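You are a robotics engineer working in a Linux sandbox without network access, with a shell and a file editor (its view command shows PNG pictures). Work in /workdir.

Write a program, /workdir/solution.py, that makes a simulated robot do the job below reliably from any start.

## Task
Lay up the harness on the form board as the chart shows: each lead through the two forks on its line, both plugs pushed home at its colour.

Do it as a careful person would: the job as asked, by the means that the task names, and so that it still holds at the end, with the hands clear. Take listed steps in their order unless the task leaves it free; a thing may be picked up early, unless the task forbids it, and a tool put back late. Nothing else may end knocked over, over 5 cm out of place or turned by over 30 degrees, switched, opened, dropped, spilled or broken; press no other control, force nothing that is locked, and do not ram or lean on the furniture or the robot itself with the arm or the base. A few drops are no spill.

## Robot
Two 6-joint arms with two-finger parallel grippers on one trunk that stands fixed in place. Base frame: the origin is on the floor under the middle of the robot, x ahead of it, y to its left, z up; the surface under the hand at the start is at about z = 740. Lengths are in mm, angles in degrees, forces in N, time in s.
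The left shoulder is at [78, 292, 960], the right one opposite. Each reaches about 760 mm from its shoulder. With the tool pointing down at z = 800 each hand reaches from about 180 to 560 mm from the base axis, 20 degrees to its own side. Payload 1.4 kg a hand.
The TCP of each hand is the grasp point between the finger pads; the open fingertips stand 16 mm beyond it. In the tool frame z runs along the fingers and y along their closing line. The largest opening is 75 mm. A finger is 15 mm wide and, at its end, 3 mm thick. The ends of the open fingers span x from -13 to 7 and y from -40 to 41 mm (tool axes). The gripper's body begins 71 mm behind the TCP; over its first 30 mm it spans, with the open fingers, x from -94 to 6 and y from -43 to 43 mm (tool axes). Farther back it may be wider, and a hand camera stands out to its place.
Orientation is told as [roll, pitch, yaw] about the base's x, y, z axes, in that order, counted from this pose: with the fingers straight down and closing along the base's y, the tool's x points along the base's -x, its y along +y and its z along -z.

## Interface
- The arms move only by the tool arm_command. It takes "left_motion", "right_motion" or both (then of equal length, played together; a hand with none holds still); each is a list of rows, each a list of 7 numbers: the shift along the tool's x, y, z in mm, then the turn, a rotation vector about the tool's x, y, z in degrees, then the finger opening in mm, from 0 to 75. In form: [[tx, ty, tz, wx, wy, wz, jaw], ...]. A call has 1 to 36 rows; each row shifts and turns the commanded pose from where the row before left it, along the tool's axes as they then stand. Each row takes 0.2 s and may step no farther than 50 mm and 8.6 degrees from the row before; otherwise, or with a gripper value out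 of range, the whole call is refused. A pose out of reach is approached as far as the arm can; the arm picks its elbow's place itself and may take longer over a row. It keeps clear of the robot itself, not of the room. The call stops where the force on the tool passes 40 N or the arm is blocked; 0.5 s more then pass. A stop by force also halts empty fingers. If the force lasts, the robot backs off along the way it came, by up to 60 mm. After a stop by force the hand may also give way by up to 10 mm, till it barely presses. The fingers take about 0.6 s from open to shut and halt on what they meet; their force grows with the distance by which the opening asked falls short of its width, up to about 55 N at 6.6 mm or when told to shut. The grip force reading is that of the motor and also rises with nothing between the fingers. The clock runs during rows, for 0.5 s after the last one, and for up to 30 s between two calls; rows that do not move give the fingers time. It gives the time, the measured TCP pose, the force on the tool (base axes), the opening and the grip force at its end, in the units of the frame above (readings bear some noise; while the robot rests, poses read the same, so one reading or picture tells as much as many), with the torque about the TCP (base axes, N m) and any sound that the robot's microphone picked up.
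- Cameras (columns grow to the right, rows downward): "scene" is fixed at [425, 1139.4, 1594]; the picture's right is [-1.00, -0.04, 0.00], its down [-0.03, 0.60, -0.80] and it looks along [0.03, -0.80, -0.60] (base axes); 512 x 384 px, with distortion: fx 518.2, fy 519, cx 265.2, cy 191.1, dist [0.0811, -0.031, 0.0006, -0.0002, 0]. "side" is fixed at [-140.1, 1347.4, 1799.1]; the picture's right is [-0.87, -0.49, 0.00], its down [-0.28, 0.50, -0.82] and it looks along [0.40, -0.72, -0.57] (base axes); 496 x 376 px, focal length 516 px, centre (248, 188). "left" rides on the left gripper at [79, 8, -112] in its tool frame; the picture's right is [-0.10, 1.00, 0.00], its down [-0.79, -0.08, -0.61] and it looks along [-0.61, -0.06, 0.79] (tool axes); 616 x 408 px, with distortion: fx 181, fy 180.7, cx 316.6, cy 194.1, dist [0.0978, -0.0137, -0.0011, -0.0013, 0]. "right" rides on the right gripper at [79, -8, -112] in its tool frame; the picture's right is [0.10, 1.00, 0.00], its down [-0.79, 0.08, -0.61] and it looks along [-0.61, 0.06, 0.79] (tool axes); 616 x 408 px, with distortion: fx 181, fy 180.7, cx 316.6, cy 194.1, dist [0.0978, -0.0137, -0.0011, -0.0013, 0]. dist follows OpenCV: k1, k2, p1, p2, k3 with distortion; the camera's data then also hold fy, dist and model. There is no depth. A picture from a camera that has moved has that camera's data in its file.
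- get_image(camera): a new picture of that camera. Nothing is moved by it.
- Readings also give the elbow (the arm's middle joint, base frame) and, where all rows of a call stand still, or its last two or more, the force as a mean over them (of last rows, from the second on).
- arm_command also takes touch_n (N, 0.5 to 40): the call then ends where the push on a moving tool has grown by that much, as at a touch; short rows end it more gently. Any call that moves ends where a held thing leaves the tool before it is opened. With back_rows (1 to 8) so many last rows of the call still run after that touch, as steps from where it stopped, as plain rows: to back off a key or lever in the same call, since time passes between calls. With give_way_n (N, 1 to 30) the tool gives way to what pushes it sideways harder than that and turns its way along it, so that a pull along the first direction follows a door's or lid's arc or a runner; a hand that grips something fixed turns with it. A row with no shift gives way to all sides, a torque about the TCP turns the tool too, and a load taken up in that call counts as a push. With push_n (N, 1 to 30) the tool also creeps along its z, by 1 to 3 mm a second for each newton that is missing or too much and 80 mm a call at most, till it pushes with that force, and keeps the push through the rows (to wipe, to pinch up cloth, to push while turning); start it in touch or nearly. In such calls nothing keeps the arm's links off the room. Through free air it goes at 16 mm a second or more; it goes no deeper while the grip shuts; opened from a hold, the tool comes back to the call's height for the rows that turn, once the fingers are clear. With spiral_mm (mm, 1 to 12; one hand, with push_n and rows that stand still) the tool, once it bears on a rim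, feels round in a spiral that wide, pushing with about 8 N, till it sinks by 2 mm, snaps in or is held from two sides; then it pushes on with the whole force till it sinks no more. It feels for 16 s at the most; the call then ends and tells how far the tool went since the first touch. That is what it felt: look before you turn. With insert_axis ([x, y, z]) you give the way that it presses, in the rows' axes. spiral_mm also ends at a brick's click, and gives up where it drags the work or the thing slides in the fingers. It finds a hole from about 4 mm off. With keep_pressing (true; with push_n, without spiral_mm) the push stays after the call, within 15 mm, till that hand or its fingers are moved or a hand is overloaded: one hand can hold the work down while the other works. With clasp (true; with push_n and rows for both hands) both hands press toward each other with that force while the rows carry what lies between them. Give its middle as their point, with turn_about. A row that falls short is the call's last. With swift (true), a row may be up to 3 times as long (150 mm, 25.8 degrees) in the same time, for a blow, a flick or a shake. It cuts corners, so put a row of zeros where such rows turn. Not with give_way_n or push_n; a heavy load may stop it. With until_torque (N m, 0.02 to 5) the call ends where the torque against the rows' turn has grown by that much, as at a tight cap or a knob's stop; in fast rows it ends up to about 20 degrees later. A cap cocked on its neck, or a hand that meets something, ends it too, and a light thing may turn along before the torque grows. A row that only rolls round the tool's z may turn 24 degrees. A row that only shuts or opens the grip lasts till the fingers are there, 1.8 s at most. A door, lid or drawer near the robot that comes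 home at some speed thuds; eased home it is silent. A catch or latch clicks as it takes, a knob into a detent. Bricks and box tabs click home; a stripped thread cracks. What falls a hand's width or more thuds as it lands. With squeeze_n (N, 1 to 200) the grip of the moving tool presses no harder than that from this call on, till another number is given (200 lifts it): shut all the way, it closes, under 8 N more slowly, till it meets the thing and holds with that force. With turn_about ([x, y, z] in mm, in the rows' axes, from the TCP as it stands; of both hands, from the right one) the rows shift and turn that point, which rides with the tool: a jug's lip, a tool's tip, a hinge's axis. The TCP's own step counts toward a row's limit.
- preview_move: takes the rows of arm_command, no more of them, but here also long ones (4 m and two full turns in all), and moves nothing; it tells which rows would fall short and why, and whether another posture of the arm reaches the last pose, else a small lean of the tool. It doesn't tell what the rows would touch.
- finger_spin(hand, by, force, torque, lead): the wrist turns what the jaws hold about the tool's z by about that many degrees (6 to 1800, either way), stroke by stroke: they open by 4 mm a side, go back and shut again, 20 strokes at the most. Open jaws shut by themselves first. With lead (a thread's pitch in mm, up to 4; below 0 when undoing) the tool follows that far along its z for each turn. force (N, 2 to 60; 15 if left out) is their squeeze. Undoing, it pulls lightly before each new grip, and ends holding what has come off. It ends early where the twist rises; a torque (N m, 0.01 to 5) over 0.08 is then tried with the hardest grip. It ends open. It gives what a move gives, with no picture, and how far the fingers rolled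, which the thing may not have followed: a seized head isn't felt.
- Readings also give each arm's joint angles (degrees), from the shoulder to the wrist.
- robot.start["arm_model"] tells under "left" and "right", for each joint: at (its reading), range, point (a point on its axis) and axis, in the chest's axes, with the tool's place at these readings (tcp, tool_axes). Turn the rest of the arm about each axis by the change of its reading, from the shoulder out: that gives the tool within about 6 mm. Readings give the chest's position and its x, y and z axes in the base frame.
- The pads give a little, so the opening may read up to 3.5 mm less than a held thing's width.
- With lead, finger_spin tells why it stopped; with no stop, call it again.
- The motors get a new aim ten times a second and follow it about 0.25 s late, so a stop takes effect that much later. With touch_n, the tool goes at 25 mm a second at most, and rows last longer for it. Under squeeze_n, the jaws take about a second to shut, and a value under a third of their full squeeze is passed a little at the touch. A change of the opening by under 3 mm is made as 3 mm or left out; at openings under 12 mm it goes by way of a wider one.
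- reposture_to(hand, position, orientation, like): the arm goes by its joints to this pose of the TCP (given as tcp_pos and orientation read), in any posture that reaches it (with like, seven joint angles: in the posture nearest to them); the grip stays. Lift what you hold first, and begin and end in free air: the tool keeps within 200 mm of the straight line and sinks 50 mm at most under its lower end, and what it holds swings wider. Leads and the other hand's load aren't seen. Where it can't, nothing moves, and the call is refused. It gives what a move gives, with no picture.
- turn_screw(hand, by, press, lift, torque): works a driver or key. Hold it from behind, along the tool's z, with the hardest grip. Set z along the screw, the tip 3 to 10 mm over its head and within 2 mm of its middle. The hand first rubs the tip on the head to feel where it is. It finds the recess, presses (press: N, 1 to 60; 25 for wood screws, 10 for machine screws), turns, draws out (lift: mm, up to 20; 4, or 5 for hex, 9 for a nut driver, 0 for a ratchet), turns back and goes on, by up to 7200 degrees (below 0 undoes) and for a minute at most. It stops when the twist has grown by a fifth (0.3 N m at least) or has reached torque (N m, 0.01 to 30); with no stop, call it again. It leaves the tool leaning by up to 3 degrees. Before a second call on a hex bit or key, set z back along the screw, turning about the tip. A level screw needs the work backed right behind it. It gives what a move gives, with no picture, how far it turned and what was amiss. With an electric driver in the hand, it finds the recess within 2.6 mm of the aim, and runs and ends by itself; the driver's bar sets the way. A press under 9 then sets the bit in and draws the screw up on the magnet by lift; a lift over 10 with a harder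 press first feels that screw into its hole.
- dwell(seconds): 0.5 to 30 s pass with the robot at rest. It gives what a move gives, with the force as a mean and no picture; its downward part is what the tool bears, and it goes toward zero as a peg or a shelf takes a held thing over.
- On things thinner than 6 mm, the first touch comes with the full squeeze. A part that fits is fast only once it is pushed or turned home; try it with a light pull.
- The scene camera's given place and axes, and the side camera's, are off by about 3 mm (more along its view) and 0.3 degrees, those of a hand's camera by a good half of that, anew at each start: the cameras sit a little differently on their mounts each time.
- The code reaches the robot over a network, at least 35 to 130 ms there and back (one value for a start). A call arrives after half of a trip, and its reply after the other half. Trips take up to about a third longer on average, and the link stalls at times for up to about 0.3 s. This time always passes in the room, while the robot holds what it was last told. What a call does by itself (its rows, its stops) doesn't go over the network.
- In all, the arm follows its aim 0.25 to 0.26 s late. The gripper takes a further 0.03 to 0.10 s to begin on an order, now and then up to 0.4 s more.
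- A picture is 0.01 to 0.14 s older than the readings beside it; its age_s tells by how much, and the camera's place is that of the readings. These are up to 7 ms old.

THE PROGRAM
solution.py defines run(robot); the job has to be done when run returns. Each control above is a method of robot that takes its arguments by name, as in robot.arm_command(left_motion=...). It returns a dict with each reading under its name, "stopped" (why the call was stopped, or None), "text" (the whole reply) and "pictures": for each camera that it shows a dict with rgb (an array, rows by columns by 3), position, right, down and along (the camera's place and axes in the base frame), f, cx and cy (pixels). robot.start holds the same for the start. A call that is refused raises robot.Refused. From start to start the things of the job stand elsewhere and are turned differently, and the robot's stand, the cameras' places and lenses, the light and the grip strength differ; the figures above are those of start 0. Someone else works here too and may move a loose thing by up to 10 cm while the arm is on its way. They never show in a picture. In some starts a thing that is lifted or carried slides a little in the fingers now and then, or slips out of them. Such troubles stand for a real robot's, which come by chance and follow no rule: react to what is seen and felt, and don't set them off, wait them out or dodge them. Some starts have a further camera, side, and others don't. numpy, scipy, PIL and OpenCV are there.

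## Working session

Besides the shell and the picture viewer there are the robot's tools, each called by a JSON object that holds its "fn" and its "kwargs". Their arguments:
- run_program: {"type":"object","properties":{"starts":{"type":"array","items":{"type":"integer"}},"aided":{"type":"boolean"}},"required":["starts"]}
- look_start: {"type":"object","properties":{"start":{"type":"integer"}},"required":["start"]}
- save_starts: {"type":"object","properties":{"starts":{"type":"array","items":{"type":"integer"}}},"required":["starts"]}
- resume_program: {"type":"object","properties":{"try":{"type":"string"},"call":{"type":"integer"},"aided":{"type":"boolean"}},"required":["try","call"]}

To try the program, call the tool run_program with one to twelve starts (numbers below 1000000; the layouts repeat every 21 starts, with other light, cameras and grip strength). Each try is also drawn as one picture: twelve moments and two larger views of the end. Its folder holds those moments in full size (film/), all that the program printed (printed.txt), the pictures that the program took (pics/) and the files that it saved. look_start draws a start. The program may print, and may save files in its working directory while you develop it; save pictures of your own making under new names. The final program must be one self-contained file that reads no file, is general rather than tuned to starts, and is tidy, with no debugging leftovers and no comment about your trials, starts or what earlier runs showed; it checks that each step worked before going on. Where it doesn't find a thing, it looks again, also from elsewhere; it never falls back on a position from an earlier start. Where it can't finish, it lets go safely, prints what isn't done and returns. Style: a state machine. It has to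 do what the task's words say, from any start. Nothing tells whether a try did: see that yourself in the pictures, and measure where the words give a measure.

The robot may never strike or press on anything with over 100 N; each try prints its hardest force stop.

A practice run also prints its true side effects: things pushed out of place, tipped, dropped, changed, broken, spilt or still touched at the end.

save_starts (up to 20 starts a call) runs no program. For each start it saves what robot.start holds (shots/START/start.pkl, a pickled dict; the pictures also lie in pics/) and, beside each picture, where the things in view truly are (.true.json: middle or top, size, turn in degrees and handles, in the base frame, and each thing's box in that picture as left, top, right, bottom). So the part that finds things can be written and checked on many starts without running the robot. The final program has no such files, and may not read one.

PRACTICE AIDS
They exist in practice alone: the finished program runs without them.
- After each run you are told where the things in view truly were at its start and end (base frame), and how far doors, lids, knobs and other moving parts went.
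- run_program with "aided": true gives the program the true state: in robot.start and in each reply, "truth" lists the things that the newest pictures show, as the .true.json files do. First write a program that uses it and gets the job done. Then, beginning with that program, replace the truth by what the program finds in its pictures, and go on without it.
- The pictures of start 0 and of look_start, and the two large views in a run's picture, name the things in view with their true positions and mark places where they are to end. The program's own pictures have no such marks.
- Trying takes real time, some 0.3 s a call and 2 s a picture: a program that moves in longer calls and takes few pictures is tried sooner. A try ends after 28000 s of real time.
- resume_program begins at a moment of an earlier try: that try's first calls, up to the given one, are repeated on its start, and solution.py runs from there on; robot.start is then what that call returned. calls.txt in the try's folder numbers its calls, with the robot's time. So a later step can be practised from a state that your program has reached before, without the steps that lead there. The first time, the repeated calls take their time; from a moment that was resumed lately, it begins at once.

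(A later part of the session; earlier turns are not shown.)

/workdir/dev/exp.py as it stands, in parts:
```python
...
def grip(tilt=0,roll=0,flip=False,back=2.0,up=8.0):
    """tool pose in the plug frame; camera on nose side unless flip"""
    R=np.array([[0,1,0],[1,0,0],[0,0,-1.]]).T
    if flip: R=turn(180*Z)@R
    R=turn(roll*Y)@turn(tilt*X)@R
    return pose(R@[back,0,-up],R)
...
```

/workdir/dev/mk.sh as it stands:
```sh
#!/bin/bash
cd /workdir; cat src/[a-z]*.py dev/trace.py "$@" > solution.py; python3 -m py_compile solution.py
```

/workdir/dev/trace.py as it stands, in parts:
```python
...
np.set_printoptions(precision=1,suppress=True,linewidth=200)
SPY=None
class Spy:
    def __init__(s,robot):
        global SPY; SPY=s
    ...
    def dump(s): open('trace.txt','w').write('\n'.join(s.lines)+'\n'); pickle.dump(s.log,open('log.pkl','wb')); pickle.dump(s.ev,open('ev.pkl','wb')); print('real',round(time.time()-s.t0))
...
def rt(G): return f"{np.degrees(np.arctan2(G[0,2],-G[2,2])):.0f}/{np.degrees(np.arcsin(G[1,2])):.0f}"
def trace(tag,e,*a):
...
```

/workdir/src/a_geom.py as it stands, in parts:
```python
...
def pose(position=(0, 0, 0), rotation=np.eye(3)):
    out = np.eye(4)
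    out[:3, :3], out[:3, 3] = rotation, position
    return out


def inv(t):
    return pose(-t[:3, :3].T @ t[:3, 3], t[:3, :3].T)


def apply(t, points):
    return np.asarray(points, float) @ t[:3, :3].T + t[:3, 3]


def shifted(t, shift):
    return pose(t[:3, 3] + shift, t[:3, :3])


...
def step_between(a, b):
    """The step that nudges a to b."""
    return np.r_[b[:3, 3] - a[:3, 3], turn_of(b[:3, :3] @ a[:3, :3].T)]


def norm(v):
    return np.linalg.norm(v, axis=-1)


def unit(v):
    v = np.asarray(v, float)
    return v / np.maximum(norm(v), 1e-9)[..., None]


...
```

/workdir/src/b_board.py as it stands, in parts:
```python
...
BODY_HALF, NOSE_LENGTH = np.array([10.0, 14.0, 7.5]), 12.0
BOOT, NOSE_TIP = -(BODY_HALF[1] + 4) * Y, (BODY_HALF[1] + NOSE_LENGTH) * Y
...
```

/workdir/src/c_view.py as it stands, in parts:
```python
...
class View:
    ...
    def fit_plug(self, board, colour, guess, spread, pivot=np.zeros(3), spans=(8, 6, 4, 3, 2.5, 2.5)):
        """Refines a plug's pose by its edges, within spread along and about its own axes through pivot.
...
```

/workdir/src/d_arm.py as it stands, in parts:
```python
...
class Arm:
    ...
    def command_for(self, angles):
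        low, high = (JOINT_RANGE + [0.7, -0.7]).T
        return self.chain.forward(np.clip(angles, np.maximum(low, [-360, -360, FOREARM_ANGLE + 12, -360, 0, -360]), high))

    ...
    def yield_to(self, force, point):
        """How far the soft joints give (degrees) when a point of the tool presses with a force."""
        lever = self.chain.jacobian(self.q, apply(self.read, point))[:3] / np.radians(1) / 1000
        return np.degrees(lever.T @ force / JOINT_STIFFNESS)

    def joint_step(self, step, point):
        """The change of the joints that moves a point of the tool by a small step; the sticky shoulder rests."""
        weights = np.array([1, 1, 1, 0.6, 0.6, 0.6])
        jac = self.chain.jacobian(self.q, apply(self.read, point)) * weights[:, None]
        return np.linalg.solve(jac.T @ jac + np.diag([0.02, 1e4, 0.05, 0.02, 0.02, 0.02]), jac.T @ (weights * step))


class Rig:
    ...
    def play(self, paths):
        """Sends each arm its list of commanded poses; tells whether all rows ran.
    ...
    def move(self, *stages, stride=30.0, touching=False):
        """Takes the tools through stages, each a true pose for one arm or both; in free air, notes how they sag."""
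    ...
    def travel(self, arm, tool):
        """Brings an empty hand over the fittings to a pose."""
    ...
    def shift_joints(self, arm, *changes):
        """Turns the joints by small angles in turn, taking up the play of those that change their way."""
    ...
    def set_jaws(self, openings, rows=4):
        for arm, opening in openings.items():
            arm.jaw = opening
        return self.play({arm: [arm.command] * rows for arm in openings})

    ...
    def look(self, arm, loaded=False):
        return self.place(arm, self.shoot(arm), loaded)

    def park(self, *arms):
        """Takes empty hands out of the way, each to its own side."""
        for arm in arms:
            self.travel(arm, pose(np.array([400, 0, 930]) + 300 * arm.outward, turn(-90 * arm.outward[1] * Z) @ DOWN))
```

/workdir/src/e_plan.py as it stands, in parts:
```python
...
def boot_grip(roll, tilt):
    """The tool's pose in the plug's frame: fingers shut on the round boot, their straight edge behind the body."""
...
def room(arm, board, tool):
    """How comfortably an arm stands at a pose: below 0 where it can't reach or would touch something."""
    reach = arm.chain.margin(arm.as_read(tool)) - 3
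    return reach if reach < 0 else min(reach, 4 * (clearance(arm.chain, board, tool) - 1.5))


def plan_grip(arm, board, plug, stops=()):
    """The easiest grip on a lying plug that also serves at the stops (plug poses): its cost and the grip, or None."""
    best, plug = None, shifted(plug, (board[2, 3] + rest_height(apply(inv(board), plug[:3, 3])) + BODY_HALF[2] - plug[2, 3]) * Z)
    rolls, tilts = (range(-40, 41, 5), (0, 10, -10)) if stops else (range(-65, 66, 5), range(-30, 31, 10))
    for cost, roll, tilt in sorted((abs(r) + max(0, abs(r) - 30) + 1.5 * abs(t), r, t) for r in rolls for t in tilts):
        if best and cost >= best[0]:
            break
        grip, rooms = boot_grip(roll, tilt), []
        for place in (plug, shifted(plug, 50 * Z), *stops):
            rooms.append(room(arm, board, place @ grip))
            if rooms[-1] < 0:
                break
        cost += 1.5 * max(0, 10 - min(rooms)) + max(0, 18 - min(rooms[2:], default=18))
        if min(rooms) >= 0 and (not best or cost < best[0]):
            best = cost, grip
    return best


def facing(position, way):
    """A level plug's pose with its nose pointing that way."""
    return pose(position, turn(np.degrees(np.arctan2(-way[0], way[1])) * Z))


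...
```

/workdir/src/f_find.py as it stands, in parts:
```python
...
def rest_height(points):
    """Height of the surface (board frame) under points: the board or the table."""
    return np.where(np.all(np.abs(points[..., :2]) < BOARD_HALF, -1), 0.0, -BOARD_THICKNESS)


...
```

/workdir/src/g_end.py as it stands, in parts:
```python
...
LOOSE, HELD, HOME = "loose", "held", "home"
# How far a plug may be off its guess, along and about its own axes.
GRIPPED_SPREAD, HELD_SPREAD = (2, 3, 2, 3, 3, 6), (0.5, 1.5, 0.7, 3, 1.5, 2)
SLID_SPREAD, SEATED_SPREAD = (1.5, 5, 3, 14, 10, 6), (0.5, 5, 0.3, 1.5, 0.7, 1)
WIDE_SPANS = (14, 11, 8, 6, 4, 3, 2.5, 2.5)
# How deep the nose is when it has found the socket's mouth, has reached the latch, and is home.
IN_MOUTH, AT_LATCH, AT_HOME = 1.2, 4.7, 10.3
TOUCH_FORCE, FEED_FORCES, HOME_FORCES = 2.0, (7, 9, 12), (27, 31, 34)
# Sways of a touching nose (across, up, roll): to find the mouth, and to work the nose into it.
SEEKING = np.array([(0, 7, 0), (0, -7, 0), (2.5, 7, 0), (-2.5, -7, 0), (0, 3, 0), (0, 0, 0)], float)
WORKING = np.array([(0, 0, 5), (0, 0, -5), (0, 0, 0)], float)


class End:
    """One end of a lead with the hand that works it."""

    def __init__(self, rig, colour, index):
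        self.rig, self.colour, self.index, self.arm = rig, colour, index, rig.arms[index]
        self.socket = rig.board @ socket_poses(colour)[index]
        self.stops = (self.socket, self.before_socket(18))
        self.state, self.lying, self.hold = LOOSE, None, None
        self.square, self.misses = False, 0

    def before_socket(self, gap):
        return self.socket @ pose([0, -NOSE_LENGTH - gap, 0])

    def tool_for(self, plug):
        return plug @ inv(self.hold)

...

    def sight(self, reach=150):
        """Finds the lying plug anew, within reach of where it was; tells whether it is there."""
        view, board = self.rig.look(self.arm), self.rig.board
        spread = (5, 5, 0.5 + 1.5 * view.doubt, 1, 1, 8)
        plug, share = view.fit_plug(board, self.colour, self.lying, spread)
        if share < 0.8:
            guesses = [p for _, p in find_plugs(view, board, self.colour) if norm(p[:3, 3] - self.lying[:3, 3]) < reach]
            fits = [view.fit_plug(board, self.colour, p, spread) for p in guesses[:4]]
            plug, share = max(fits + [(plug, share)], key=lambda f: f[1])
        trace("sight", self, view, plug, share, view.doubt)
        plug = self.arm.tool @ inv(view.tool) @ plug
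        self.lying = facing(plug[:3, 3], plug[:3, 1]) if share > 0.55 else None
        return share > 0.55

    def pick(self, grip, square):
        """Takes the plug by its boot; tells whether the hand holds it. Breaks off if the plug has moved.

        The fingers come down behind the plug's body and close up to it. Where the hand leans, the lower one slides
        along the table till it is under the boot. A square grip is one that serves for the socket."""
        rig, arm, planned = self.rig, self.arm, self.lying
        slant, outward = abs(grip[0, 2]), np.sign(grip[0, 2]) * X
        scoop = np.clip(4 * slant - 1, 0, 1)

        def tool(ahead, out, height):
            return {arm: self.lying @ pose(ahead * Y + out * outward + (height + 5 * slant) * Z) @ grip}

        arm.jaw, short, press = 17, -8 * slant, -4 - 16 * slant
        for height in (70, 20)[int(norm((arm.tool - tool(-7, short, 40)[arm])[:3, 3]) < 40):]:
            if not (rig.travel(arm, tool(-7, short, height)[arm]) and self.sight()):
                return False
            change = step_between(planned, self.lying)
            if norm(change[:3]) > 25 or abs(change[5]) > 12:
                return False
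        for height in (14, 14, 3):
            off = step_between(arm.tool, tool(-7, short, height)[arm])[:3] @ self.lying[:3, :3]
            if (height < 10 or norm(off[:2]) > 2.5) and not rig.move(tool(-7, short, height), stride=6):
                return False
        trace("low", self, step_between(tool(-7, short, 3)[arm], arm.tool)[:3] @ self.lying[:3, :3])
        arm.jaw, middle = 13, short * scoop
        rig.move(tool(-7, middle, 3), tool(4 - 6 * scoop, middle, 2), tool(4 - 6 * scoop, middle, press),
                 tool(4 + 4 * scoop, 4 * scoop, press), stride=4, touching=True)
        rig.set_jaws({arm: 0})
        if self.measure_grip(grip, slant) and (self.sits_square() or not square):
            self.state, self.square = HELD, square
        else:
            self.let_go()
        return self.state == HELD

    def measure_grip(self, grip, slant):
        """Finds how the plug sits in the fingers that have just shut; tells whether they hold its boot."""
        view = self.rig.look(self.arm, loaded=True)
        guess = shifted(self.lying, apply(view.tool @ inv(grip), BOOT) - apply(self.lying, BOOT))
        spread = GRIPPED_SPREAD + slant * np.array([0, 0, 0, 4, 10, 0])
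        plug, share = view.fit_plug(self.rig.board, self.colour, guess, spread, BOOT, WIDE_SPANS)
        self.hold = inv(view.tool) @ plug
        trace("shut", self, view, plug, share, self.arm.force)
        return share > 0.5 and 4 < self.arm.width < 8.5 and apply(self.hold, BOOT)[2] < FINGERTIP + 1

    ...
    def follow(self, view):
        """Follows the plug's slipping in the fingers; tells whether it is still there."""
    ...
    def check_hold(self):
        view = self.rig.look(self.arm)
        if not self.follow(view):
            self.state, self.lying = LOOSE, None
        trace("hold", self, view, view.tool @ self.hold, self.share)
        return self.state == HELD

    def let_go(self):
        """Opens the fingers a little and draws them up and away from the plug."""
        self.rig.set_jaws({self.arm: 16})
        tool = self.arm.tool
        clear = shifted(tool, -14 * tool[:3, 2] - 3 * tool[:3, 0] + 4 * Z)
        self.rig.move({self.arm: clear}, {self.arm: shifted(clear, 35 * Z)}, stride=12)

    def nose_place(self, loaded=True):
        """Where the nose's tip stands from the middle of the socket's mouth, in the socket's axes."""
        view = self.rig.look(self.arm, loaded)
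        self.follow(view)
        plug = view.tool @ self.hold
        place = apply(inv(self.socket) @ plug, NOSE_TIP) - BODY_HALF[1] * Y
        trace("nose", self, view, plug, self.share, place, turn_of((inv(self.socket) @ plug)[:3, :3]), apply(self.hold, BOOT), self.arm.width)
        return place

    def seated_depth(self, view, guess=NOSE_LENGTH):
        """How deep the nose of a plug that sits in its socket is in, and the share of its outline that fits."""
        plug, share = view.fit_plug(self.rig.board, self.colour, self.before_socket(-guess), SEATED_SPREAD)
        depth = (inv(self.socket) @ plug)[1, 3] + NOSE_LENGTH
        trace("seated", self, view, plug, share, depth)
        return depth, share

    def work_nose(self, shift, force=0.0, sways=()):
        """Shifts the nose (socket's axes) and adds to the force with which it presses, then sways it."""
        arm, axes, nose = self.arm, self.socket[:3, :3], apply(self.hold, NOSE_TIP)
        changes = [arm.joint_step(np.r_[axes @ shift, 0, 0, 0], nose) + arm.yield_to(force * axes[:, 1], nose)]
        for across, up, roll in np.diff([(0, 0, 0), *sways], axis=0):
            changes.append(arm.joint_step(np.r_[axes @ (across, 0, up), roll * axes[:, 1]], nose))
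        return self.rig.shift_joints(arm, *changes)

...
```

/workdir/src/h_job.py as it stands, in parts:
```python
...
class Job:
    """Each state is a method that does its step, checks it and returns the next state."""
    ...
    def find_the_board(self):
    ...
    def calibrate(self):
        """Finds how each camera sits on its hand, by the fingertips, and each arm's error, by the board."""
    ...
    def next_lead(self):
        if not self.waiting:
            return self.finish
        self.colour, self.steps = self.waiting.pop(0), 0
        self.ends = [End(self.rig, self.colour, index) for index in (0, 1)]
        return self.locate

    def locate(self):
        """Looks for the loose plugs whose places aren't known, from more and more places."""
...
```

```bash
cd /workdir && python3 - <<'E'
s=open('src/g_end.py').read()
a=s.index("# How far a plug may be off"); b=s.index("class End")
s=s[:a]+'''# How far a plug may be off its guess, along and about its own axes.
GRIPPED_SPREAD, HELD_SPREAD = (2, 3, 0.7, 2, 3, 6), (0.5, 1.5, 0.25, 4, 1, 3)
SLID_SPREAD, SEATED_SPREAD = (1.5, 5, 1.5, 14, 10, 6), (0.5, 5, 0.3, 1.5, 0.7, 1)
WIDE_SPANS = (14, 11, 8, 6, 4, 3, 2.5, 2.5)
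# How deep the nose is when it has reached the latch, and is home.
AT_LATCH, AT_HOME = 4.5, 10.3
TOUCH_FORCE, FEED_FORCES, HOME_FORCES = 2.0, (7, 9, 11, 13), (27, 31, 34)
# Sweeps of the touching nose over the socket's face: how far, how far back, and the depth that then shows it caught.
SWEEPS = ((11, -5, 0.9), (-11, 8, 0.5), (13, -9, 0.0))


'''+s[b:]
s=s.replace("""        self.stops = (self.socket, self.before_socket(18))
""","""        self.mouth, self.stops = self.socket @ pose(BODY_HALF[1] * Y), (self.socket, self.before_socket(18))
""")
a=s.index("        arm.jaw, middle = 13"); b=s.index("        if self.measure_grip")
s=s[:a]+'''        arm.jaw, middle, ahead = 13, short * scoop, 4 + VAR.get('ahead', 8) * scoop
        rig.move(tool(-7, middle, 3), tool(4 - 6 * scoop, middle, 2), tool(4 - 6 * scoop, middle, press),
                 tool(ahead, 4 * scoop, press), stride=4, touching=True)
        if VAR.get('peek'):
            view = rig.look(arm, True)
            trace("shut", self, view, *view.fit_plug(rig.board, self.colour, shifted(self.lying, (apply(view.tool @ inv(grip), BOOT) - apply(self.lying, BOOT)) * (1, 1, 0)), GRIPPED_SPREAD, BOOT, WIDE_SPANS))
        arm.jaw = 0
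        if VAR.get('on', 1):
            rig.move(tool(ahead + 4, 4 * scoop, press), stride=1.5, touching=True)
        rig.set_jaws({arm: 0})
'''+s[b:]
a=s.index("        guess = shifted(self.lying, apply(view.tool"); b=s.index("        plug, share = view.fit_plug(self.rig.board, self.colour, guess, spread, BOOT")
s=s[:a]+'''        shift = apply(view.tool @ inv(grip), BOOT) - apply(self.lying, BOOT)
        guess = shifted(self.lying, np.r_[shift[:2], 0.5 + self.rest_level() - self.lying[2, 3]])
        spread = GRIPPED_SPREAD + np.array([0, 0, view.doubt, 4 * slant, 10 * slant, 0])
'''+s[b:]
s=s.replace('''    def sight(self''','''    def rest_level(self):
        board = self.rig.board
        return board[2, 3] + rest_height(apply(inv(board), self.lying[:3, 3])) + BODY_HALF[2]

    def sight(self''')
a=s.index("    def nose_place"); b=s.index("    def seated_depth")
s=s[:a]+'''    def watch(self, loaded=True):
        """Notes where the nose's tip and the boot stand from the socket's mouth, and how deep the nose is in it.

        A picture tells least along its line of sight; so the depth is read where that line meets the socket's axis."""
        view = self.rig.look(self.arm, loaded)
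        self.follow(view)
        self.nose, self.boot = apply(inv(self.mouth) @ view.tool @ self.hold, [NOSE_TIP, BOOT])
        sight = self.nose - apply(inv(self.mouth), view.camera[:3, 3])
        self.unsure = unit(sight * (1, 0, 1))
        nearest = self.nose - sight * (self.nose @ self.unsure) / (sight @ self.unsure)
        self.depth = nearest[1] if norm(nearest[::2]) < 1.7 and norm(nearest - self.nose) < 10 else -np.inf
        trace("nose", self, view, view.tool @ self.hold, self.share, self.nose, max(self.depth, -9.9), self.boot, apply(self.hold, BOOT), self.arm.width)

'''+s[b:]
a=s.index("    def work_nose")
s=s[:a]+'''    def change(self, shift=(0, 0, 0), force=0.0, roll=0.0):
        """The change of the joints that shifts the nose (socket's axes), adds to its push and rolls it."""
        arm, axes, nose = self.arm, self.socket[:3, :3], apply(self.hold, NOSE_TIP)
        return arm.joint_step(np.r_[axes @ shift, roll * axes[:, 1]], nose) + arm.yield_to(force * axes[:, 1], nose)

    def work(self, *changes, loaded=True):
        done = self.rig.shift_joints(self.arm, *changes)
        self.watch(loaded)
        return done

    def find_mouth(self):
        """Sets the nose lightly on the socket's face and sweeps it till its chamfer catches in the mouth."""
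        self.rig.move({self.arm: self.tool_for(self.before_socket(8))}, stride=6)
        self.watch(loaded=False)
        for _ in range(2):
            if norm(self.nose[::2]) > 2.5 or self.nose[1] < -9:
                self.work(self.change(-self.nose - 5 * Y), loaded=False)
        changes = [self.change(-self.nose * (1, 0, 1) - 4 * self.unsure), self.change(-self.nose[1] * Y, TOUCH_FORCE)]
        for ahead, back, caught in SWEEPS:
            trace("sweep", self)
            if not self.work(*changes, *[self.change(ahead / 3 * self.unsure)] * 3, self.change(back * self.unsure)):
                return False
            if self.depth > caught:
                return True
            aside = self.nose * (1, 0, 1) - self.unsure * (self.nose @ self.unsure)
            changes = [self.change(-aside + np.clip(1 - self.nose[1], 1, 3) * Y)]
        return False

    def feed(self):
        """Keeps the boot in line and rolls the caught nose to and fro till it slides in up to the latch."""
        for count, more in enumerate(np.diff([TOUCH_FORCE, *FEED_FORCES])):
            if not -1 < self.depth < AT_LATCH:
                break
            roll = 5 + 2 * count
            trace("work", self)
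            self.work(self.change(1.5 * Y - self.boot * (1, 0, 1), more),
                      *[self.change(roll=share * roll) for share in (1, -2, 1)])
        return self.depth >= AT_LATCH

    def push_home(self):
        """Gives the fed plug short, ever firmer pushes; tells whether it has snapped home."""
        arm = self.arm
        for force in HOME_FORCES:
            rest, push = arm.q + arm.sag + self.change(6 * Y - self.boot * (1, 0, 1)), self.change(force=1)
            forces = [*np.arange(12, force, 5), force, force, force, *np.arange(force - 6, 2, -6), 2, 2]
            self.rig.play({arm: [arm.command_for(rest + f * push) for f in forces]})
            trace("push", self, force, self.rig.heard, self.arm.force)
            snapped = "snap" in self.rig.heard
            self.watch()
            if snapped or self.depth > AT_HOME + 1:
                return True
            if self.depth < AT_LATCH:
                break
        return False

    def withdraw(self):
        """Takes the push off the plug and draws it straight back till it is clear of the socket."""
        self.work(self.arm.q + self.arm.sag - self.arm.aim, self.change(-(max(self.nose[1], 0) + 12) * Y))
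        for _ in range(4):
            if self.nose[1] > -5:
                self.work(self.change(-10 * Y))
        return self.nose[1] <= -5

    def insert(self):
        """Takes the plug from before its socket home, or back again; tells whether it is home."""
        if self.find_mouth() and self.feed() and self.push_home():
            self.state = HOME
        else:
            self.withdraw()
        return self.state == HOME
'''
open('src/g_end.py','w').write(s)
s=open('src/e_plan.py').read()
s=s.replace("""    rolls, tilts = (range(-40, 41, 5), (0, 10, -10)) if stops else (range(-65, 66, 5), range(-30, 31, 10))
""","""    rolls, tilts = range(-65, 66, 5), (0, 10, -10) if stops else range(-30, 31, 10)
    if stops:
        serving = [abs(r) for r in rolls if all(room(arm, board, stop @ boot_grip(r, 0)) > 6 for stop in stops)]
        rolls = [r for r in rolls if abs(r) <= max(20, min(serving, default=40))]
""")
s=s.replace("max(0, 18 - min(rooms[2:], default=18))","max(0, 15 - min(rooms[2:], default=15))")
open('src/e_plan.py','w').write(s)
s=open('dev/trace.py').read()
s=s.replace("SPY=None\n","SPY=None\nVAR={}\n")
open('dev/trace.py','w').write(s)
E
cat > dev/e21.py <<'E'


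def run(robot):
    robot=Spy(robot); job=Job(robot); rig=job.rig
    try:
        job.find_the_board(); job.calibrate(); job.next_lead(); job.locate(); rig.park(rig.arms[0])
        e=job.ends[1]
        for k,var in enumerate([dict(ahead=4,on=0,peek=1),dict(ahead=8,on=0,peek=1),dict(ahead=4,on=1),dict(ahead=8,on=1)]*2):
            VAR.clear(); VAR.update(var)
            trace("plan",e,True,(k,str(list(var.values()))))
            for _ in range(2):
                n=robot.n; ok=e.pick(boot_grip(30,0),True)
                if robot.n>n+7 or e.lying is None: break
            if e.lying is None: break
            if ok and k<7: e.let_go(); e.state=LOOSE
        VAR.clear()
        for _ in range(3):
            if e.state!=HELD: e.pick(boot_grip(30,0),True)
        if e.state==HELD:
            rig.move({e.arm:shifted(e.arm.tool,120*Z)},{e.arm:e.tool_for(shifted(e.before_socket(18),80*Z))},{e.arm:e.tool_for(e.before_socket(18))},stride=20)
            for k in range(5):
                if not e.check_hold(): break
                if e.find_mouth(): e.feed()
                e.withdraw()
    finally: robot.dump()
E
cat > dev/ins.py <<'E'
import sys,re,glob
for f in sorted(glob.glob(f'/workdir/runs/{sys.argv[1]}_*/trace.txt'),key=lambda f:int(re.findall(r'start(\d+)',f)[0])):
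    s=re.findall(r'start(\d+)',f)[0]
    if sys.argv[2:] and s not in sys.argv[2:]: continue
    line='';hold={};on=False;act=''
    for l in open(f):
        w=l.split(); N=lambda t:[float(x) for x in re.findall(r'-?(?:\d+\.?\d*|inf)',t)]
        if len(w)<3: continue
        if w[1]=='hold':
            b=N(l[l.index('boot'):]); 
            if on and line: print(line); line=''
            on=False; hold[w[2]]=f"b{b[0]:.0f},{b[2]:.0f} w{b[6]}"; continue
        if w[1]=='nose' and 'TRUE' in l:
            t=N(l[l.index('TRUE'):])
            if not on: on=True; line=f"{s:>2} {w[0]:>3} {w[2]} {hold.get(w[2])}"
            if not act: line+=f" ({t[0]:.0f},{t[1]:.0f},{t[2]:.0f})"
            else: line+=f" {act}{t[1]:.0f}/{t[7]:.1f}"+(f"({t[0]:.0f},{t[2]:.0f})" if t[1]<1.5 else '')+f"p{t[3]:.0f}"
            act=''
        elif w[1]=='sweep': act='S'
        elif w[1]=='work': act='W'
        elif w[1]=='push': act=f"P{w[3]}"+('!' if 'snap' in l else ':')
        elif w[0]=='#' and on and 'blocked' not in l: line+=' STOP'
        elif w[1]=='STATE' and line: print(line); line='';on=False
    if line: print(line)
E
bash dev/mk.sh dev/e21.py; python3 -c "
exec(open('dev/lib.py').read()); exec(open('dev/trace.py').read()); print(rt(boot_grip(30,0)))"
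```

```text
-30/0
```

{"fn": "run_program", "kwargs": {"starts": [13,17,1,6], "aided": true}}

```text
start 13: the program ran to its end; ended at 212 s after 170 calls; force stops 0; side effects: fm red b is still touched; fm red is still touched; picture: runs/023_start13/film.png
truly, at the start (base frame, mm): red lead middle [384.0, 209.0, 743.0]; red plug middle [402.0, 454.0, 747.0], turned -4.0 degrees; red plug middle [365.0, -35.0, 747.0], turned 176.0 degrees; blue lead middle [745.0, -48.0, 743.0]; blue plug middle [758.0, 259.0, 747.0], turned -2.0 degrees; blue plug middle [732.0, -355.0, 747.0], turned 178.0 degrees; yellow lead middle [671.0, 187.0, 743.0]; yellow plug middle [618.0, 479.0, 747.0], turned 10.0 degrees; yellow plug middle [724.0, -106.0, 747.0], turned -170.0 degrees; green lead middle [404.0, -180.0, 743.0]; green plug middle [398.0, 55.0, 747.0], turned 2.0 degrees; green plug middle [411.0, -415.0, 747.0], turned -178.0 degrees
truly, at the end (base frame, mm): red lead middle [500.0, 96.0, 757.0]; red plug middle [368.0, 302.0, 748.0], turned 30.0 degrees; red plug middle [603.0, -120.0, 772.0], turned -179.0 degrees; blue lead middle [745.0, -48.0, 743.0]; blue plug middle [758.0, 259.0, 747.0], turned -2.0 degrees; blue plug middle [732.0, -355.0, 747.0], turned 178.0 degrees; yellow lead middle [671.0, 187.0, 743.0]; yellow plug middle [618.0, 479.0, 747.0], turned 10.0 degrees; yellow plug middle [724.0, -106.0, 747.0], turned -170.0 degrees; green lead middle [414.0, -181.0, 743.0]; green plug middle [415.0, 54.0, 747.0], turned 2.0 degrees; green plug middle [411.0, -416.0, 747.0], turned -178.0 degrees; lay-up chart middle [837.0, -115.0, 830.0], turned -90.0 degrees
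real 356

start 17: the program ran to its end; ended at 234 s after 183 calls; force stops 0; side effects: fm red b is still touched; fm red is still touched; picture: runs/023_start17/film.png
truly, at the start (base frame, mm): red lead middle [353.0, 167.0, 743.0]; red plug middle [357.0, 412.0, 747.0], turned -1.0 degrees; red plug middle [349.0, -78.0, 747.0], turned 179.0 degrees; blue lead middle [757.0, -38.0, 743.0]; blue plug middle [795.0, 267.0, 747.0], turned -7.0 degrees; blue plug middle [719.0, -343.0, 747.0], turned 173.0 degrees; yellow lead middle [705.0, 202.0, 743.0]; yellow plug middle [696.0, 499.0, 747.0], turned 2.0 degrees; yellow plug middle [714.0, -95.0, 747.0], turned -178.0 degrees; green lead middle [391.0, -127.0, 743.0]; green plug middle [386.0, 109.0, 747.0], turned 1.0 degrees; green plug middle [396.0, -362.0, 747.0], turned -179.0 degrees
truly, at the end (base frame, mm): red lead middle [482.0, 157.0, 771.0]; red plug middle [307.0, 322.0, 745.0], turned -172.0 degrees; red plug middle [582.0, -49.0, 803.0], turned 172.0 degrees; blue lead middle [757.0, -38.0, 743.0]; blue plug middle [795.0, 267.0, 747.0], turned -7.0 degrees; blue plug middle [719.0, -343.0, 747.0], turned 173.0 degrees; yellow lead middle [705.0, 202.0, 743.0]; yellow plug middle [696.0, 499.0, 747.0], turned 2.0 degrees; yellow plug middle [714.0, -95.0, 747.0], turned -178.0 degrees; green lead middle [410.0, -128.0, 743.0]; green plug middle [387.0, 105.0, 747.0], turned 9.0 degrees; green plug middle [397.0, -361.0, 747.0], turned 174.0 degrees; lay-up chart middle [852.0, -42.0, 830.0], turned -96.0 degrees
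real 402

start 1: the program ran to its end; ended at 249 s after 196 calls; force stops 0; side effects: fm red b is still touched; fm red is still touched; picture: runs/023_start1/film.png
truly, at the start (base frame, mm): red lead middle [360.0, 209.0, 743.0]; red plug middle [366.0, 454.0, 747.0], turned -1.0 degrees; red plug middle [354.0, -36.0, 747.0], turned 179.0 degrees; blue lead middle [660.0, -74.0, 743.0]; blue plug middle [661.0, 233.0, 747.0], turned 0.0 degrees; blue plug middle [658.0, -381.0, 747.0], turned 180.0 degrees; yellow lead middle [749.0, 187.0, 743.0]; yellow plug middle [784.0, 482.0, 747.0], turned -7.0 degrees; yellow plug middle [713.0, -108.0, 747.0], turned 173.0 degrees; green lead middle [393.0, -187.0, 743.0]; green plug middle [384.0, 48.0, 747.0], turned 2.0 degrees; green plug middle [402.0, -422.0, 747.0], turned -178.0 degrees
truly, at the end (base frame, mm): red lead middle [489.0, 147.0, 757.0]; red plug middle [338.0, 338.0, 748.0], turned 38.0 degrees; red plug middle [603.0, -62.0, 774.0], turned -178.0 degrees; blue lead middle [660.0, -74.0, 743.0]; blue plug middle [661.0, 233.0, 747.0], turned 0.0 degrees; blue plug middle [658.0, -381.0, 747.0], turned 180.0 degrees; yellow lead middle [749.0, 187.0, 743.0]; yellow plug middle [784.0, 482.0, 747.0], turned -7.0 degrees; yellow plug middle [713.0, -108.0, 747.0], turned 173.0 degrees; green lead middle [410.0, -188.0, 743.0]; green plug middle [411.0, 46.0, 747.0], turned 5.0 degrees; green plug middle [402.0, -423.0, 747.0], turned -178.0 degrees; lay-up chart middle [868.0, 47.0, 830.0], turned -86.0 degrees
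real 412

start 6: the program ran to its end; ended at 248 s after 192 calls; force stops 1, the hardest at 40 N; side effects: fm red b is still touched; fm red is still touched; picture: runs/023_start6/film.png
truly, at the start (base frame, mm): red lead middle [355.0, 114.0, 743.0]; red plug middle [351.0, 359.0, 747.0], turned 1.0 degrees; red plug middle [359.0, -131.0, 747.0], turned -179.0 degrees; blue lead middle [703.0, -48.0, 743.0]; blue plug middle [729.0, 258.0, 747.0], turned -5.0 degrees; blue plug middle [678.0, -354.0, 747.0], turned 175.0 degrees; yellow lead middle [745.0, 137.0, 743.0]; yellow plug middle [740.0, 434.0, 747.0], turned 1.0 degrees; yellow plug middle [749.0, -160.0, 747.0], turned -179.0 degrees; green lead middle [387.0, -196.0, 743.0]; green plug middle [395.0, 39.0, 747.0], turned -2.0 degrees; green plug middle [380.0, -431.0, 747.0], turned 178.0 degrees
truly, at the end (base frame, mm): red lead middle [464.0, 31.0, 755.0]; red plug middle [359.0, 226.0, 747.0], turned 11.0 degrees; red plug middle [608.0, -120.0, 778.0], turned -177.0 degrees; blue lead middle [703.0, -48.0, 743.0]; blue plug middle [729.0, 258.0, 747.0], turned -5.0 degrees; blue plug middle [678.0, -354.0, 747.0], turned 175.0 degrees; yellow lead middle [745.0, 137.0, 743.0]; yellow plug middle [740.0, 434.0, 747.0], turned 1.0 degrees; yellow plug middle [749.0, -160.0, 747.0], turned -179.0 degrees; green lead middle [409.0, -199.0, 743.0]; green plug middle [396.0, 35.0, 747.0], turned 7.0 degrees; green plug middle [380.0, -430.0, 747.0], turned 168.0 degrees; lay-up chart middle [845.0, 116.0, 830.0], turned -89.0 degrees
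real 417
```

```bash
cd /workdir && python3 dev/pk.py 023 | cut -c1-150; python3 dev/ins.py 023 | cut -c1-260
```

```text
 1  12 rB T (0,[4,0,1]) L1,1,0 [8,-3,11 w13.0 0.9] [8,-0,10 w5.0 0.9]
 1  24 rB T (1,[8,0,1]) L0,-1,-0 [4,-5,16 w13.0 0.9] [3,1,18 w0.0 0.9]
 1  34 rB T (2,[4,1]) L-0,-2,2 [9,-0,18 w0.0 0.9]
 1  44 rB T (3,[8,1]) L-2,-1,1 [2,-0,12 w6.8 0.9]
 1  54 rB T (4,[4,0,1]) L0,-2,-0 [7,-3,13 w13.0 0.9] [7,-0,10 w5.4 0.9]
 1  64 rB T (5,[8,0,1]) L0,-1,-0 [3,2,10 w13.7 0.9] [3,-0,10 w6.8 0.9]
 1  74 rB T (6,[4,1]) L0,0,-0 [8,-2,13 w5.0 0.5]
 1  85 rB T (7,[8,1]) L0,-1,0 [8,-1,11 w6.8 0.5] L1,1,-1 [9,-1,17 w0.0 0.7] L-1,-1,1 [2,-0,12 w6.8 0.6] H6.8 H6.8 H6.5 H6.8 H6.5

 6  12 rB T (0,[4,0,1]) L0,-1,0 [4,1,9 w13.3 0.9] [4,-0,11 w7.2 0.9]
 6  24 rB T (1,[8,0,1]) L1,-0,1 [4,2,8 w12.9 0.9] [4,0,10 w6.8 0.9]
 6  34 rB T (2,[4,1]) L1,2,-2 [4,0,11 w6.8 0.9]
 6  44 rB T (3,[8,1]) L-1,-0,-0 [4,0,10 w6.8 0.9]
 6  54 rB T (4,[4,0,1]) L-0,0,-1 [8,-2,11 w13.3 0.8] [7,0,11 w5.7 0.9]
 6  64 rB T (5,[8,0,1]) L0,0,-0 [4,2,8 w12.5 0.9] [4,0,10 w6.8 0.9]
 6  75 rB T (6,[4,1]) L0,0,-0 [7,0,11 w6.1 0.8]
 6  85 rB T (7,[8,1]) L0,-0,1 [7,-1,12 w6.1 0.6] L0,0,-1 [6,-1,11 w6.5 0.7] L0,-0,-0 #110F [5,-1,11 w6.8 0.7] H6.8 H6.5 H6.1 H5.7 H5.3

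13  12 rB T (0,[4,0,1]) L1,0,-0 [3,1,10 w13.6 0.9] [3,0,12 w7.2 0.9]
13  23 rB T (1,[8,0,1]) L-0,-1,1 [6,-1,12 w13.2 0.9] [6,0,12 w5.6 0.9]
13  33 rB T (2,[4,1]) L-0,-1,1 [4,0,17 w0.0 0.8]
13  43 rB T (3,[8,1]) L-1,-1,1 [6,0,13 w5.6 0.9]
13  53 rB T (4,[4,0,1]) L0,-0,-1 [4,-4,16 w12.4 0.9] [4,2,18 w0.0 0.8]
13  63 rB T (5,[8,0,1]) L-0,-1,1 [6,-2,14 w13.2 0.8] [7,2,11 w5.6 0.3]
13  73 rB T (6,[4,1]) L-0,0,0 [8,-0,14 w0.0 0.5]
13  83 rB T (7,[8,1]) L0,-1,0 [4,-1,11 w6.8 0.6] H6.8 H6.4 H6.4 H6.4 H6.4

17  12 rB T (0,[4,0,1]) L1,2,-1 [4,-2,11 w12.8 0.9] [3,0,11 w7.0 0.9]
17  23 rB T (1,[8,0,1]) L0,-0,1 [6,-6,16 w12.9 0.8] [3,-6,16 w0.0 0.9]
17  33 rB T (2,[4,1]) L1,-1,-1 [4,-11,12 w0.0 0.8]
17  43 rB T (3,[8,1]) L0,-0,2 [4,-0,11 w6.8 0.9]
17  53 rB T (4,[4,0,1]) L-1,-2,2 [7,-2,12 w12.9 0.9] [6,0,12 w5.4 0.9]
17  63 rB T (5,[8,0,1]) L-0,-1,2 [4,3,9 w13.4 0.9] [3,0,12 w7.0 0.7]
17  73 rB T (6,[4,1]) L0,0,-0 [7,-1,12 w6.1 0.6]
17  83 rB T (7,[8,1]) L-1,-0,1 [5,-1,11 w6.8 0.7] H6.8 H6.3 H6.1 H6.0 H5.8
 1 118 rB b2,12 w6.8 (2,-7,-2) S1/0.9(-1,-2)p1 S2/1.6p2 W7/5.8p1 (0,6,0) (0,6,0) (0,5,0) (2,-34,3)
 1 135 rB b3,12 w6.8 (2,-8,-3) (2,-5,-1) S-0/-9.9(-4,1)p-1 S2/2.2p-2 W7/6.1p0 (-0,6,-0) (-0,6,-0) (3,-20,-0)
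 1 152 rB b4,11 w6.5 (0,-11,0) (0,-4,-1) S2/1.9p0 W7/6.9p0 (0,7,0) (0,6,0) (3,-17,0)
 1 167 rB b4,11 w6.8 (0,-11,2) (-1,-4,1) S2/1.7p1 W6/7.1p2 (0,6,-0) (-1,6,-0) (0,5,0) (-0,-36,8)
 1 184 rB b4,10 w6.5 (1,-8,0) S2/3.6p3 W6/7.7p2 (-0,6,-0) (-0,6,-0) (-0,5,-1) (4,-34,2)
 6 118 rB b4,11 w6.8 (2,-7,-10) (-3,-7,0) (1,-4,-1) S2/2.1p5 W3/2.5p0 W7/7.7p3 (-0,7,-0) (0,6,0) (-2,-24,1)
 6 137 rB b4,11 w6.5 (-0,-10,-1) (-0,-7,-3) S2/2.2p7 W7/5.8p1 (0,6,0) (0,6,-0) (-0,6,0) (2,-34,-2)
 6 154 rB b5,12 w6.1 (-2,-10,1) (-2,-5,-1) S3/2.4p5 W6/6.5p2 (-1,6,-0) (0,6,0) (-1,-26,2)
 6 169 rB b6,12 w5.7 (1,-7,-3) S2/2.2p4 W6/7.6p0 (0,6,-0) (-0,5,0) (-0,-26,2)
 6 182 rB b7,12 w5.3 (-2,-7,-3) S2/2.4p3 W7/7.5p2 (0,7,0) (0,6,0) (-1,-26,5)
13  95 rB b3,11 w6.8 (4,-7,-8) (-3,-6,3) (-0,-4,-1) S2/1.8p3 W6/6.7p3 (-0,6,-0) (1,5,-0) (4,-26,1)
13 113 rB b3,11 w6.4 (-1,-10,5) (1,-3,-1) S2/1.8p4 W6/5.3p4 (-0,6,-0) (-0,6,1) (3,-23,1)
13 128 rB b4,11 w6.4 (3,-7,-3) (0,-5,-2) S-0/-9.9(-4,-1)p0 S2/1.8p0 W7/7.1p1 (-0,6,0) (1,6,0) (1,-25,4)
13 145 rB b4,11 w6.4 (-0,-11,4) (-0,-6,1) S2/3.7p3 W5/6.8p4 (-0,5,0) (-0,5,0) (5,-23,-1)
13 160 rB b4,11 w6.4 (2,-9,-1) S2/3.9p3 W6/6.8p3 (-0,6,-0) (-0,6,-1) (5,-26,0)
17  95 rB b3,11 w6.8 (1,-8,-6) (0,-5,-3) S-0/-9.9(-6,-1)p1 S2/1.4p-1 W2/2.2p4 W2/2.4p5 W7/5.8p2 (-0,7,0) (-0,7,0) (-0,7,0) (-0,7,0) (2,-44,-0)
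17 120 rB b4,10 w6.3 (0,-10,3) (-0,-6,0) S-0/-9.9(1,-6)p0 S2/2.1p2 W6/6.9p3 (-0,6,-1) (-0,6,0) (-0,-24,1)
17 137 rB b5,10 w6.1 (4,-8,-5) (-0,-6,-1) S2/1.9p0 W7/6.5p1 (-0,6,-0) (0,6,0) (0,-20,0)
17 152 rB b5,10 w6.0 (2,-8,3) (2,-6,-1) S2/1.7p2 W7/7.4p1 (0,6,0) (0,6,0) (0,6,0) (-0,6,-1) (-0,6,-0)
17 171 rB b6,10 w5.8 (-1,5,-1) (-1,6,-1) (-0,5,-1) S-26/-9.9(2,37)p4 S-22/-9.9(12,37)p3 S-21/-9.9(15,33)p1 (29,-47,31)
```

```bash
cd /workdir && python3 - <<'E'
s=open('src/g_end.py').read()
a=s.index("        slant, outward = abs(grip[0, 2])"); b=s.index("        if self.measure_grip")
s=s[:a]+'''        slant, outward = abs(grip[0, 2]), np.sign(grip[0, 2]) * X
        short, under, ahead, press = -9 * slant ** 2, max(0, 10 * slant - 4), 4 + VAR.get('ahead', 8) * slant, -4 - VAR.get('press', 10) * slant

        def tool(forth, out, height):
            return {arm: self.lying @ pose(forth * Y + out * outward + height * Z) @ grip}

        arm.jaw = 17
        for height in (70, 20)[int(norm((arm.tool - tool(-7, short, 40)[arm])[:3, 3]) < 40):]:
            if not (rig.travel(arm, tool(-7, short, height)[arm]) and self.sight()):
                return False
            change = step_between(planned, self.lying)
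            if norm(change[:3]) > 25 or abs(change[5]) > 12:
                return False
        for _ in range(2):
            off = step_between(arm.tool, tool(-7, short, 15)[arm])[:3] @ self.lying[:3, :3]
            if norm(off[:2]) > 2 and not rig.move(tool(-7, short, 15), stride=6):
                return False
        if not rig.move(tool(-7, short, press), stride=5, touching=True):
            return False
        trace("low", self, step_between(tool(-7, short, 0)[arm], arm.tool)[:3] @ self.lying[:3, :3])
        rig.move(tool(ahead, short, press), stride=4, touching=True)
        arm.jaw = 12.5
        rig.move(tool(ahead + 2, under, press - 4 * slant), stride=2, touching=True)
        if VAR.get('peek'):
            view = rig.look(arm, True)
            trace("shut", self, view, *view.fit_plug(rig.board, self.colour, shifted(self.lying, (apply(view.tool @ inv(grip), BOOT) - apply(self.lying, BOOT)) * (1, 1, 0)), GRIPPED_SPREAD, BOOT, WIDE_SPANS))
        rig.set_jaws({arm: 0})
'''+s[b:]
s=s.replace('''        self.work(self.arm.q + self.arm.sag - self.arm.aim, self.change(-(max(self.nose[1], 0) + 12) * Y))
        for _ in range(4):
            if self.nose[1] > -5:
                self.work(self.change(-10 * Y))
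        return self.nose[1] <= -5
''','''        self.work(self.arm.q + self.arm.sag - self.arm.aim, self.change(-(max(self.nose[1], 0) + 12) * Y))
        for _ in range(8):
            if self.nose[1] > -5:
                self.work(self.change(-4 * Y, -2), *[self.change(roll=roll) for roll in (3, -6, 3)])
        return self.nose[1] <= -5
''')
open('src/g_end.py','w').write(s)
E
cat > dev/e22.py <<'E'


def run(robot):
    robot=Spy(robot); job=Job(robot); rig=job.rig
    try:
        job.find_the_board(); job.calibrate()
        for col,i,variants in (('red',1,[dict(),dict(press=20),dict(ahead=16),dict()]),('blue',0,[{},dict(press=20)]),('yellow',1,[{},dict(press=20)]),('blue',1,[{}]),('yellow',0,[{}])):
          job.waiting=[col]; job.next_lead(); job.locate(); e=job.ends[i]; rig.park(rig.arms[1-i])
          for k,var in enumerate(variants):
            VAR.clear(); VAR.update(var)
            for _ in range(2):
                if e.lying is None: break
                plan=(0,boot_grip(30,0)) if col=='red' else plan_grip(e.arm,rig.board,e.lying)
                if not plan: break
                trace("plan",e,True,(rt(plan[1]),str(var)))
                n=robot.n; ok=e.pick(plan[1],False)
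                if ok:
                    rig.move({e.arm:shifted(e.arm.tool,25*Z)},stride=10); e.check_hold(); rig.move({e.arm:shifted(e.arm.tool,-23*Z)},stride=10); e.lying=e.plug; e.lying=None if e.lying is None else facing(e.lying[:3,3]*(1,1,0)+747.5*Z,e.lying[:3,1]); e.let_go(); e.state=LOOSE
                if robot.n>n+7: break
          rig.park(e.arm)
    finally: robot.dump()
E
bash dev/mk.sh dev/e22.py
```

```text
(no output)
```

{"fn": "run_program", "kwargs": {"starts": [13,17,1,6], "aided": true}}

```text
start 13: the program ran to its end; ended at 230 s after 179 calls; force stops 0; side effects: none; picture: runs/024_start13/film.png
truly, at the start (base frame, mm): red lead middle [384.0, 209.0, 743.0]; red plug middle [402.0, 454.0, 747.0], turned -4.0 degrees; red plug middle [365.0, -35.0, 747.0], turned 176.0 degrees; blue lead middle [745.0, -48.0, 743.0]; blue plug middle [758.0, 259.0, 747.0], turned -2.0 degrees; blue plug middle [732.0, -355.0, 747.0], turned 178.0 degrees; yellow lead middle [671.0, 187.0, 743.0]; yellow plug middle [618.0, 479.0, 747.0], turned 10.0 degrees; yellow plug middle [724.0, -106.0, 747.0], turned -170.0 degrees; green lead middle [404.0, -180.0, 743.0]; green plug middle [398.0, 55.0, 747.0], turned 2.0 degrees; green plug middle [411.0, -415.0, 747.0], turned -178.0 degrees
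truly, at the end (base frame, mm): red lead middle [386.0, 183.0, 743.0]; red plug middle [400.0, 428.0, 747.0], turned -3.0 degrees; red plug middle [365.0, -61.0, 747.0], turned 174.0 degrees; blue lead middle [757.0, -51.0, 743.0]; blue plug middle [780.0, 256.0, 747.0], turned -6.0 degrees; blue plug middle [736.0, -358.0, 747.0], turned 175.0 degrees; yellow lead middle [676.0, 189.0, 743.0]; yellow plug middle [616.0, 479.0, 747.0], turned 10.0 degrees; yellow plug middle [739.0, -102.0, 747.0], turned -168.0 degrees; green lead middle [404.0, -180.0, 743.0]; green plug middle [398.0, 55.0, 747.0], turned 2.0 degrees; green plug middle [411.0, -415.0, 747.0], turned -178.0 degrees
real 330

start 17: the program ran to its end; ended at 227 s after 173 calls; force stops 0; side effects: none; picture: runs/024_start17/film.png
truly, at the start (base frame, mm): red lead middle [353.0, 167.0, 743.0]; red plug middle [357.0, 412.0, 747.0], turned -1.0 degrees; red plug middle [349.0, -78.0, 747.0], turned 179.0 degrees; blue lead middle [757.0, -38.0, 743.0]; blue plug middle [795.0, 267.0, 747.0], turned -7.0 degrees; blue plug middle [719.0, -343.0, 747.0], turned 173.0 degrees; yellow lead middle [705.0, 202.0, 743.0]; yellow plug middle [696.0, 499.0, 747.0], turned 2.0 degrees; yellow plug middle [714.0, -95.0, 747.0], turned -178.0 degrees; green lead middle [391.0, -127.0, 743.0]; green plug middle [386.0, 109.0, 747.0], turned 1.0 degrees; green plug middle [396.0, -362.0, 747.0], turned -179.0 degrees
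truly, at the end (base frame, mm): red lead middle [358.0, 138.0, 743.0]; red plug middle [356.0, 383.0, 747.0], turned 0.0 degrees; red plug middle [348.0, -107.0, 747.0], turned 173.0 degrees; blue lead middle [766.0, -44.0, 743.0]; blue plug middle [824.0, 257.0, 747.0], turned -14.0 degrees; blue plug middle [727.0, -349.0, 747.0], turned 174.0 degrees; yellow lead middle [711.0, 197.0, 743.0]; yellow plug middle [698.0, 494.0, 747.0], turned 1.0 degrees; yellow plug middle [728.0, -100.0, 747.0], turned -176.0 degrees; green lead middle [391.0, -127.0, 743.0]; green plug middle [386.0, 109.0, 747.0], turned 1.0 degrees; green plug middle [396.0, -362.0, 747.0], turned -179.0 degrees
real 341

start 1: the program ran to its end; ended at 224 s after 169 calls; force stops 0; side effects: none; picture: runs/024_start1/film.png
truly, at the start (base frame, mm): red lead middle [360.0, 209.0, 743.0]; red plug middle [366.0, 454.0, 747.0], turned -1.0 degrees; red plug middle [354.0, -36.0, 747.0], turned 179.0 degrees; blue lead middle [660.0, -74.0, 743.0]; blue plug middle [661.0, 233.0, 747.0], turned 0.0 degrees; blue plug middle [658.0, -381.0, 747.0], turned 180.0 degrees; yellow lead middle [749.0, 187.0, 743.0]; yellow plug middle [784.0, 482.0, 747.0], turned -7.0 degrees; yellow plug middle [713.0, -108.0, 747.0], turned 173.0 degrees; green lead middle [393.0, -187.0, 743.0]; green plug middle [384.0, 48.0, 747.0], turned 2.0 degrees; green plug middle [402.0, -422.0, 747.0], turned -178.0 degrees
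truly, at the end (base frame, mm): red lead middle [366.0, 187.0, 743.0]; red plug middle [365.0, 432.0, 747.0], turned 1.0 degrees; red plug middle [352.0, -58.0, 747.0], turned 172.0 degrees; blue lead middle [659.0, -69.0, 743.0]; blue plug middle [658.0, 238.0, 747.0], turned 1.0 degrees; blue plug middle [654.0, -377.0, 747.0], turned 178.0 degrees; yellow lead middle [756.0, 196.0, 743.0]; yellow plug middle [817.0, 485.0, 747.0], turned -20.0 degrees; yellow plug middle [723.0, -99.0, 747.0], turned 174.0 degrees; green lead middle [393.0, -187.0, 743.0]; green plug middle [384.0, 48.0, 747.0], turned 2.0 degrees; green plug middle [402.0, -422.0, 747.0], turned -178.0 degrees
real 307

start 6: the program ran to its end; ended at 232 s after 186 calls; force stops 2, the hardest at 40 N; side effects: none; picture: runs/024_start6/film.png
truly, at the start (base frame, mm): red lead middle [355.0, 114.0, 743.0]; red plug middle [351.0, 359.0, 747.0], turned 1.0 degrees; red plug middle [359.0, -131.0, 747.0], turned -179.0 degrees; blue lead middle [703.0, -48.0, 743.0]; blue plug middle [729.0, 258.0, 747.0], turned -5.0 degrees; blue plug middle [678.0, -354.0, 747.0], turned 175.0 degrees; yellow lead middle [745.0, 137.0, 743.0]; yellow plug middle [740.0, 434.0, 747.0], turned 1.0 degrees; yellow plug middle [749.0, -160.0, 747.0], turned -179.0 degrees; green lead middle [387.0, -196.0, 743.0]; green plug middle [395.0, 39.0, 747.0], turned -2.0 degrees; green plug middle [380.0, -431.0, 747.0], turned 178.0 degrees
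truly, at the end (base frame, mm): red lead middle [356.0, 93.0, 743.0]; red plug middle [351.0, 338.0, 747.0], turned 1.0 degrees; red plug middle [360.0, -152.0, 747.0], turned 179.0 degrees; blue lead middle [714.0, -47.0, 743.0]; blue plug middle [747.0, 259.0, 747.0], turned -5.0 degrees; blue plug middle [681.0, -353.0, 747.0], turned 175.0 degrees; yellow lead middle [763.0, 127.0, 743.0]; yellow plug middle [750.0, 424.0, 747.0], turned 6.0 degrees; yellow plug middle [780.0, -169.0, 747.0], turned -174.0 degrees; green lead middle [387.0, -196.0, 743.0]; green plug middle [395.0, 39.0, 747.0], turned -2.0 degrees; green plug middle [380.0, -431.0, 747.0], turned 178.0 degrees
real 333
```

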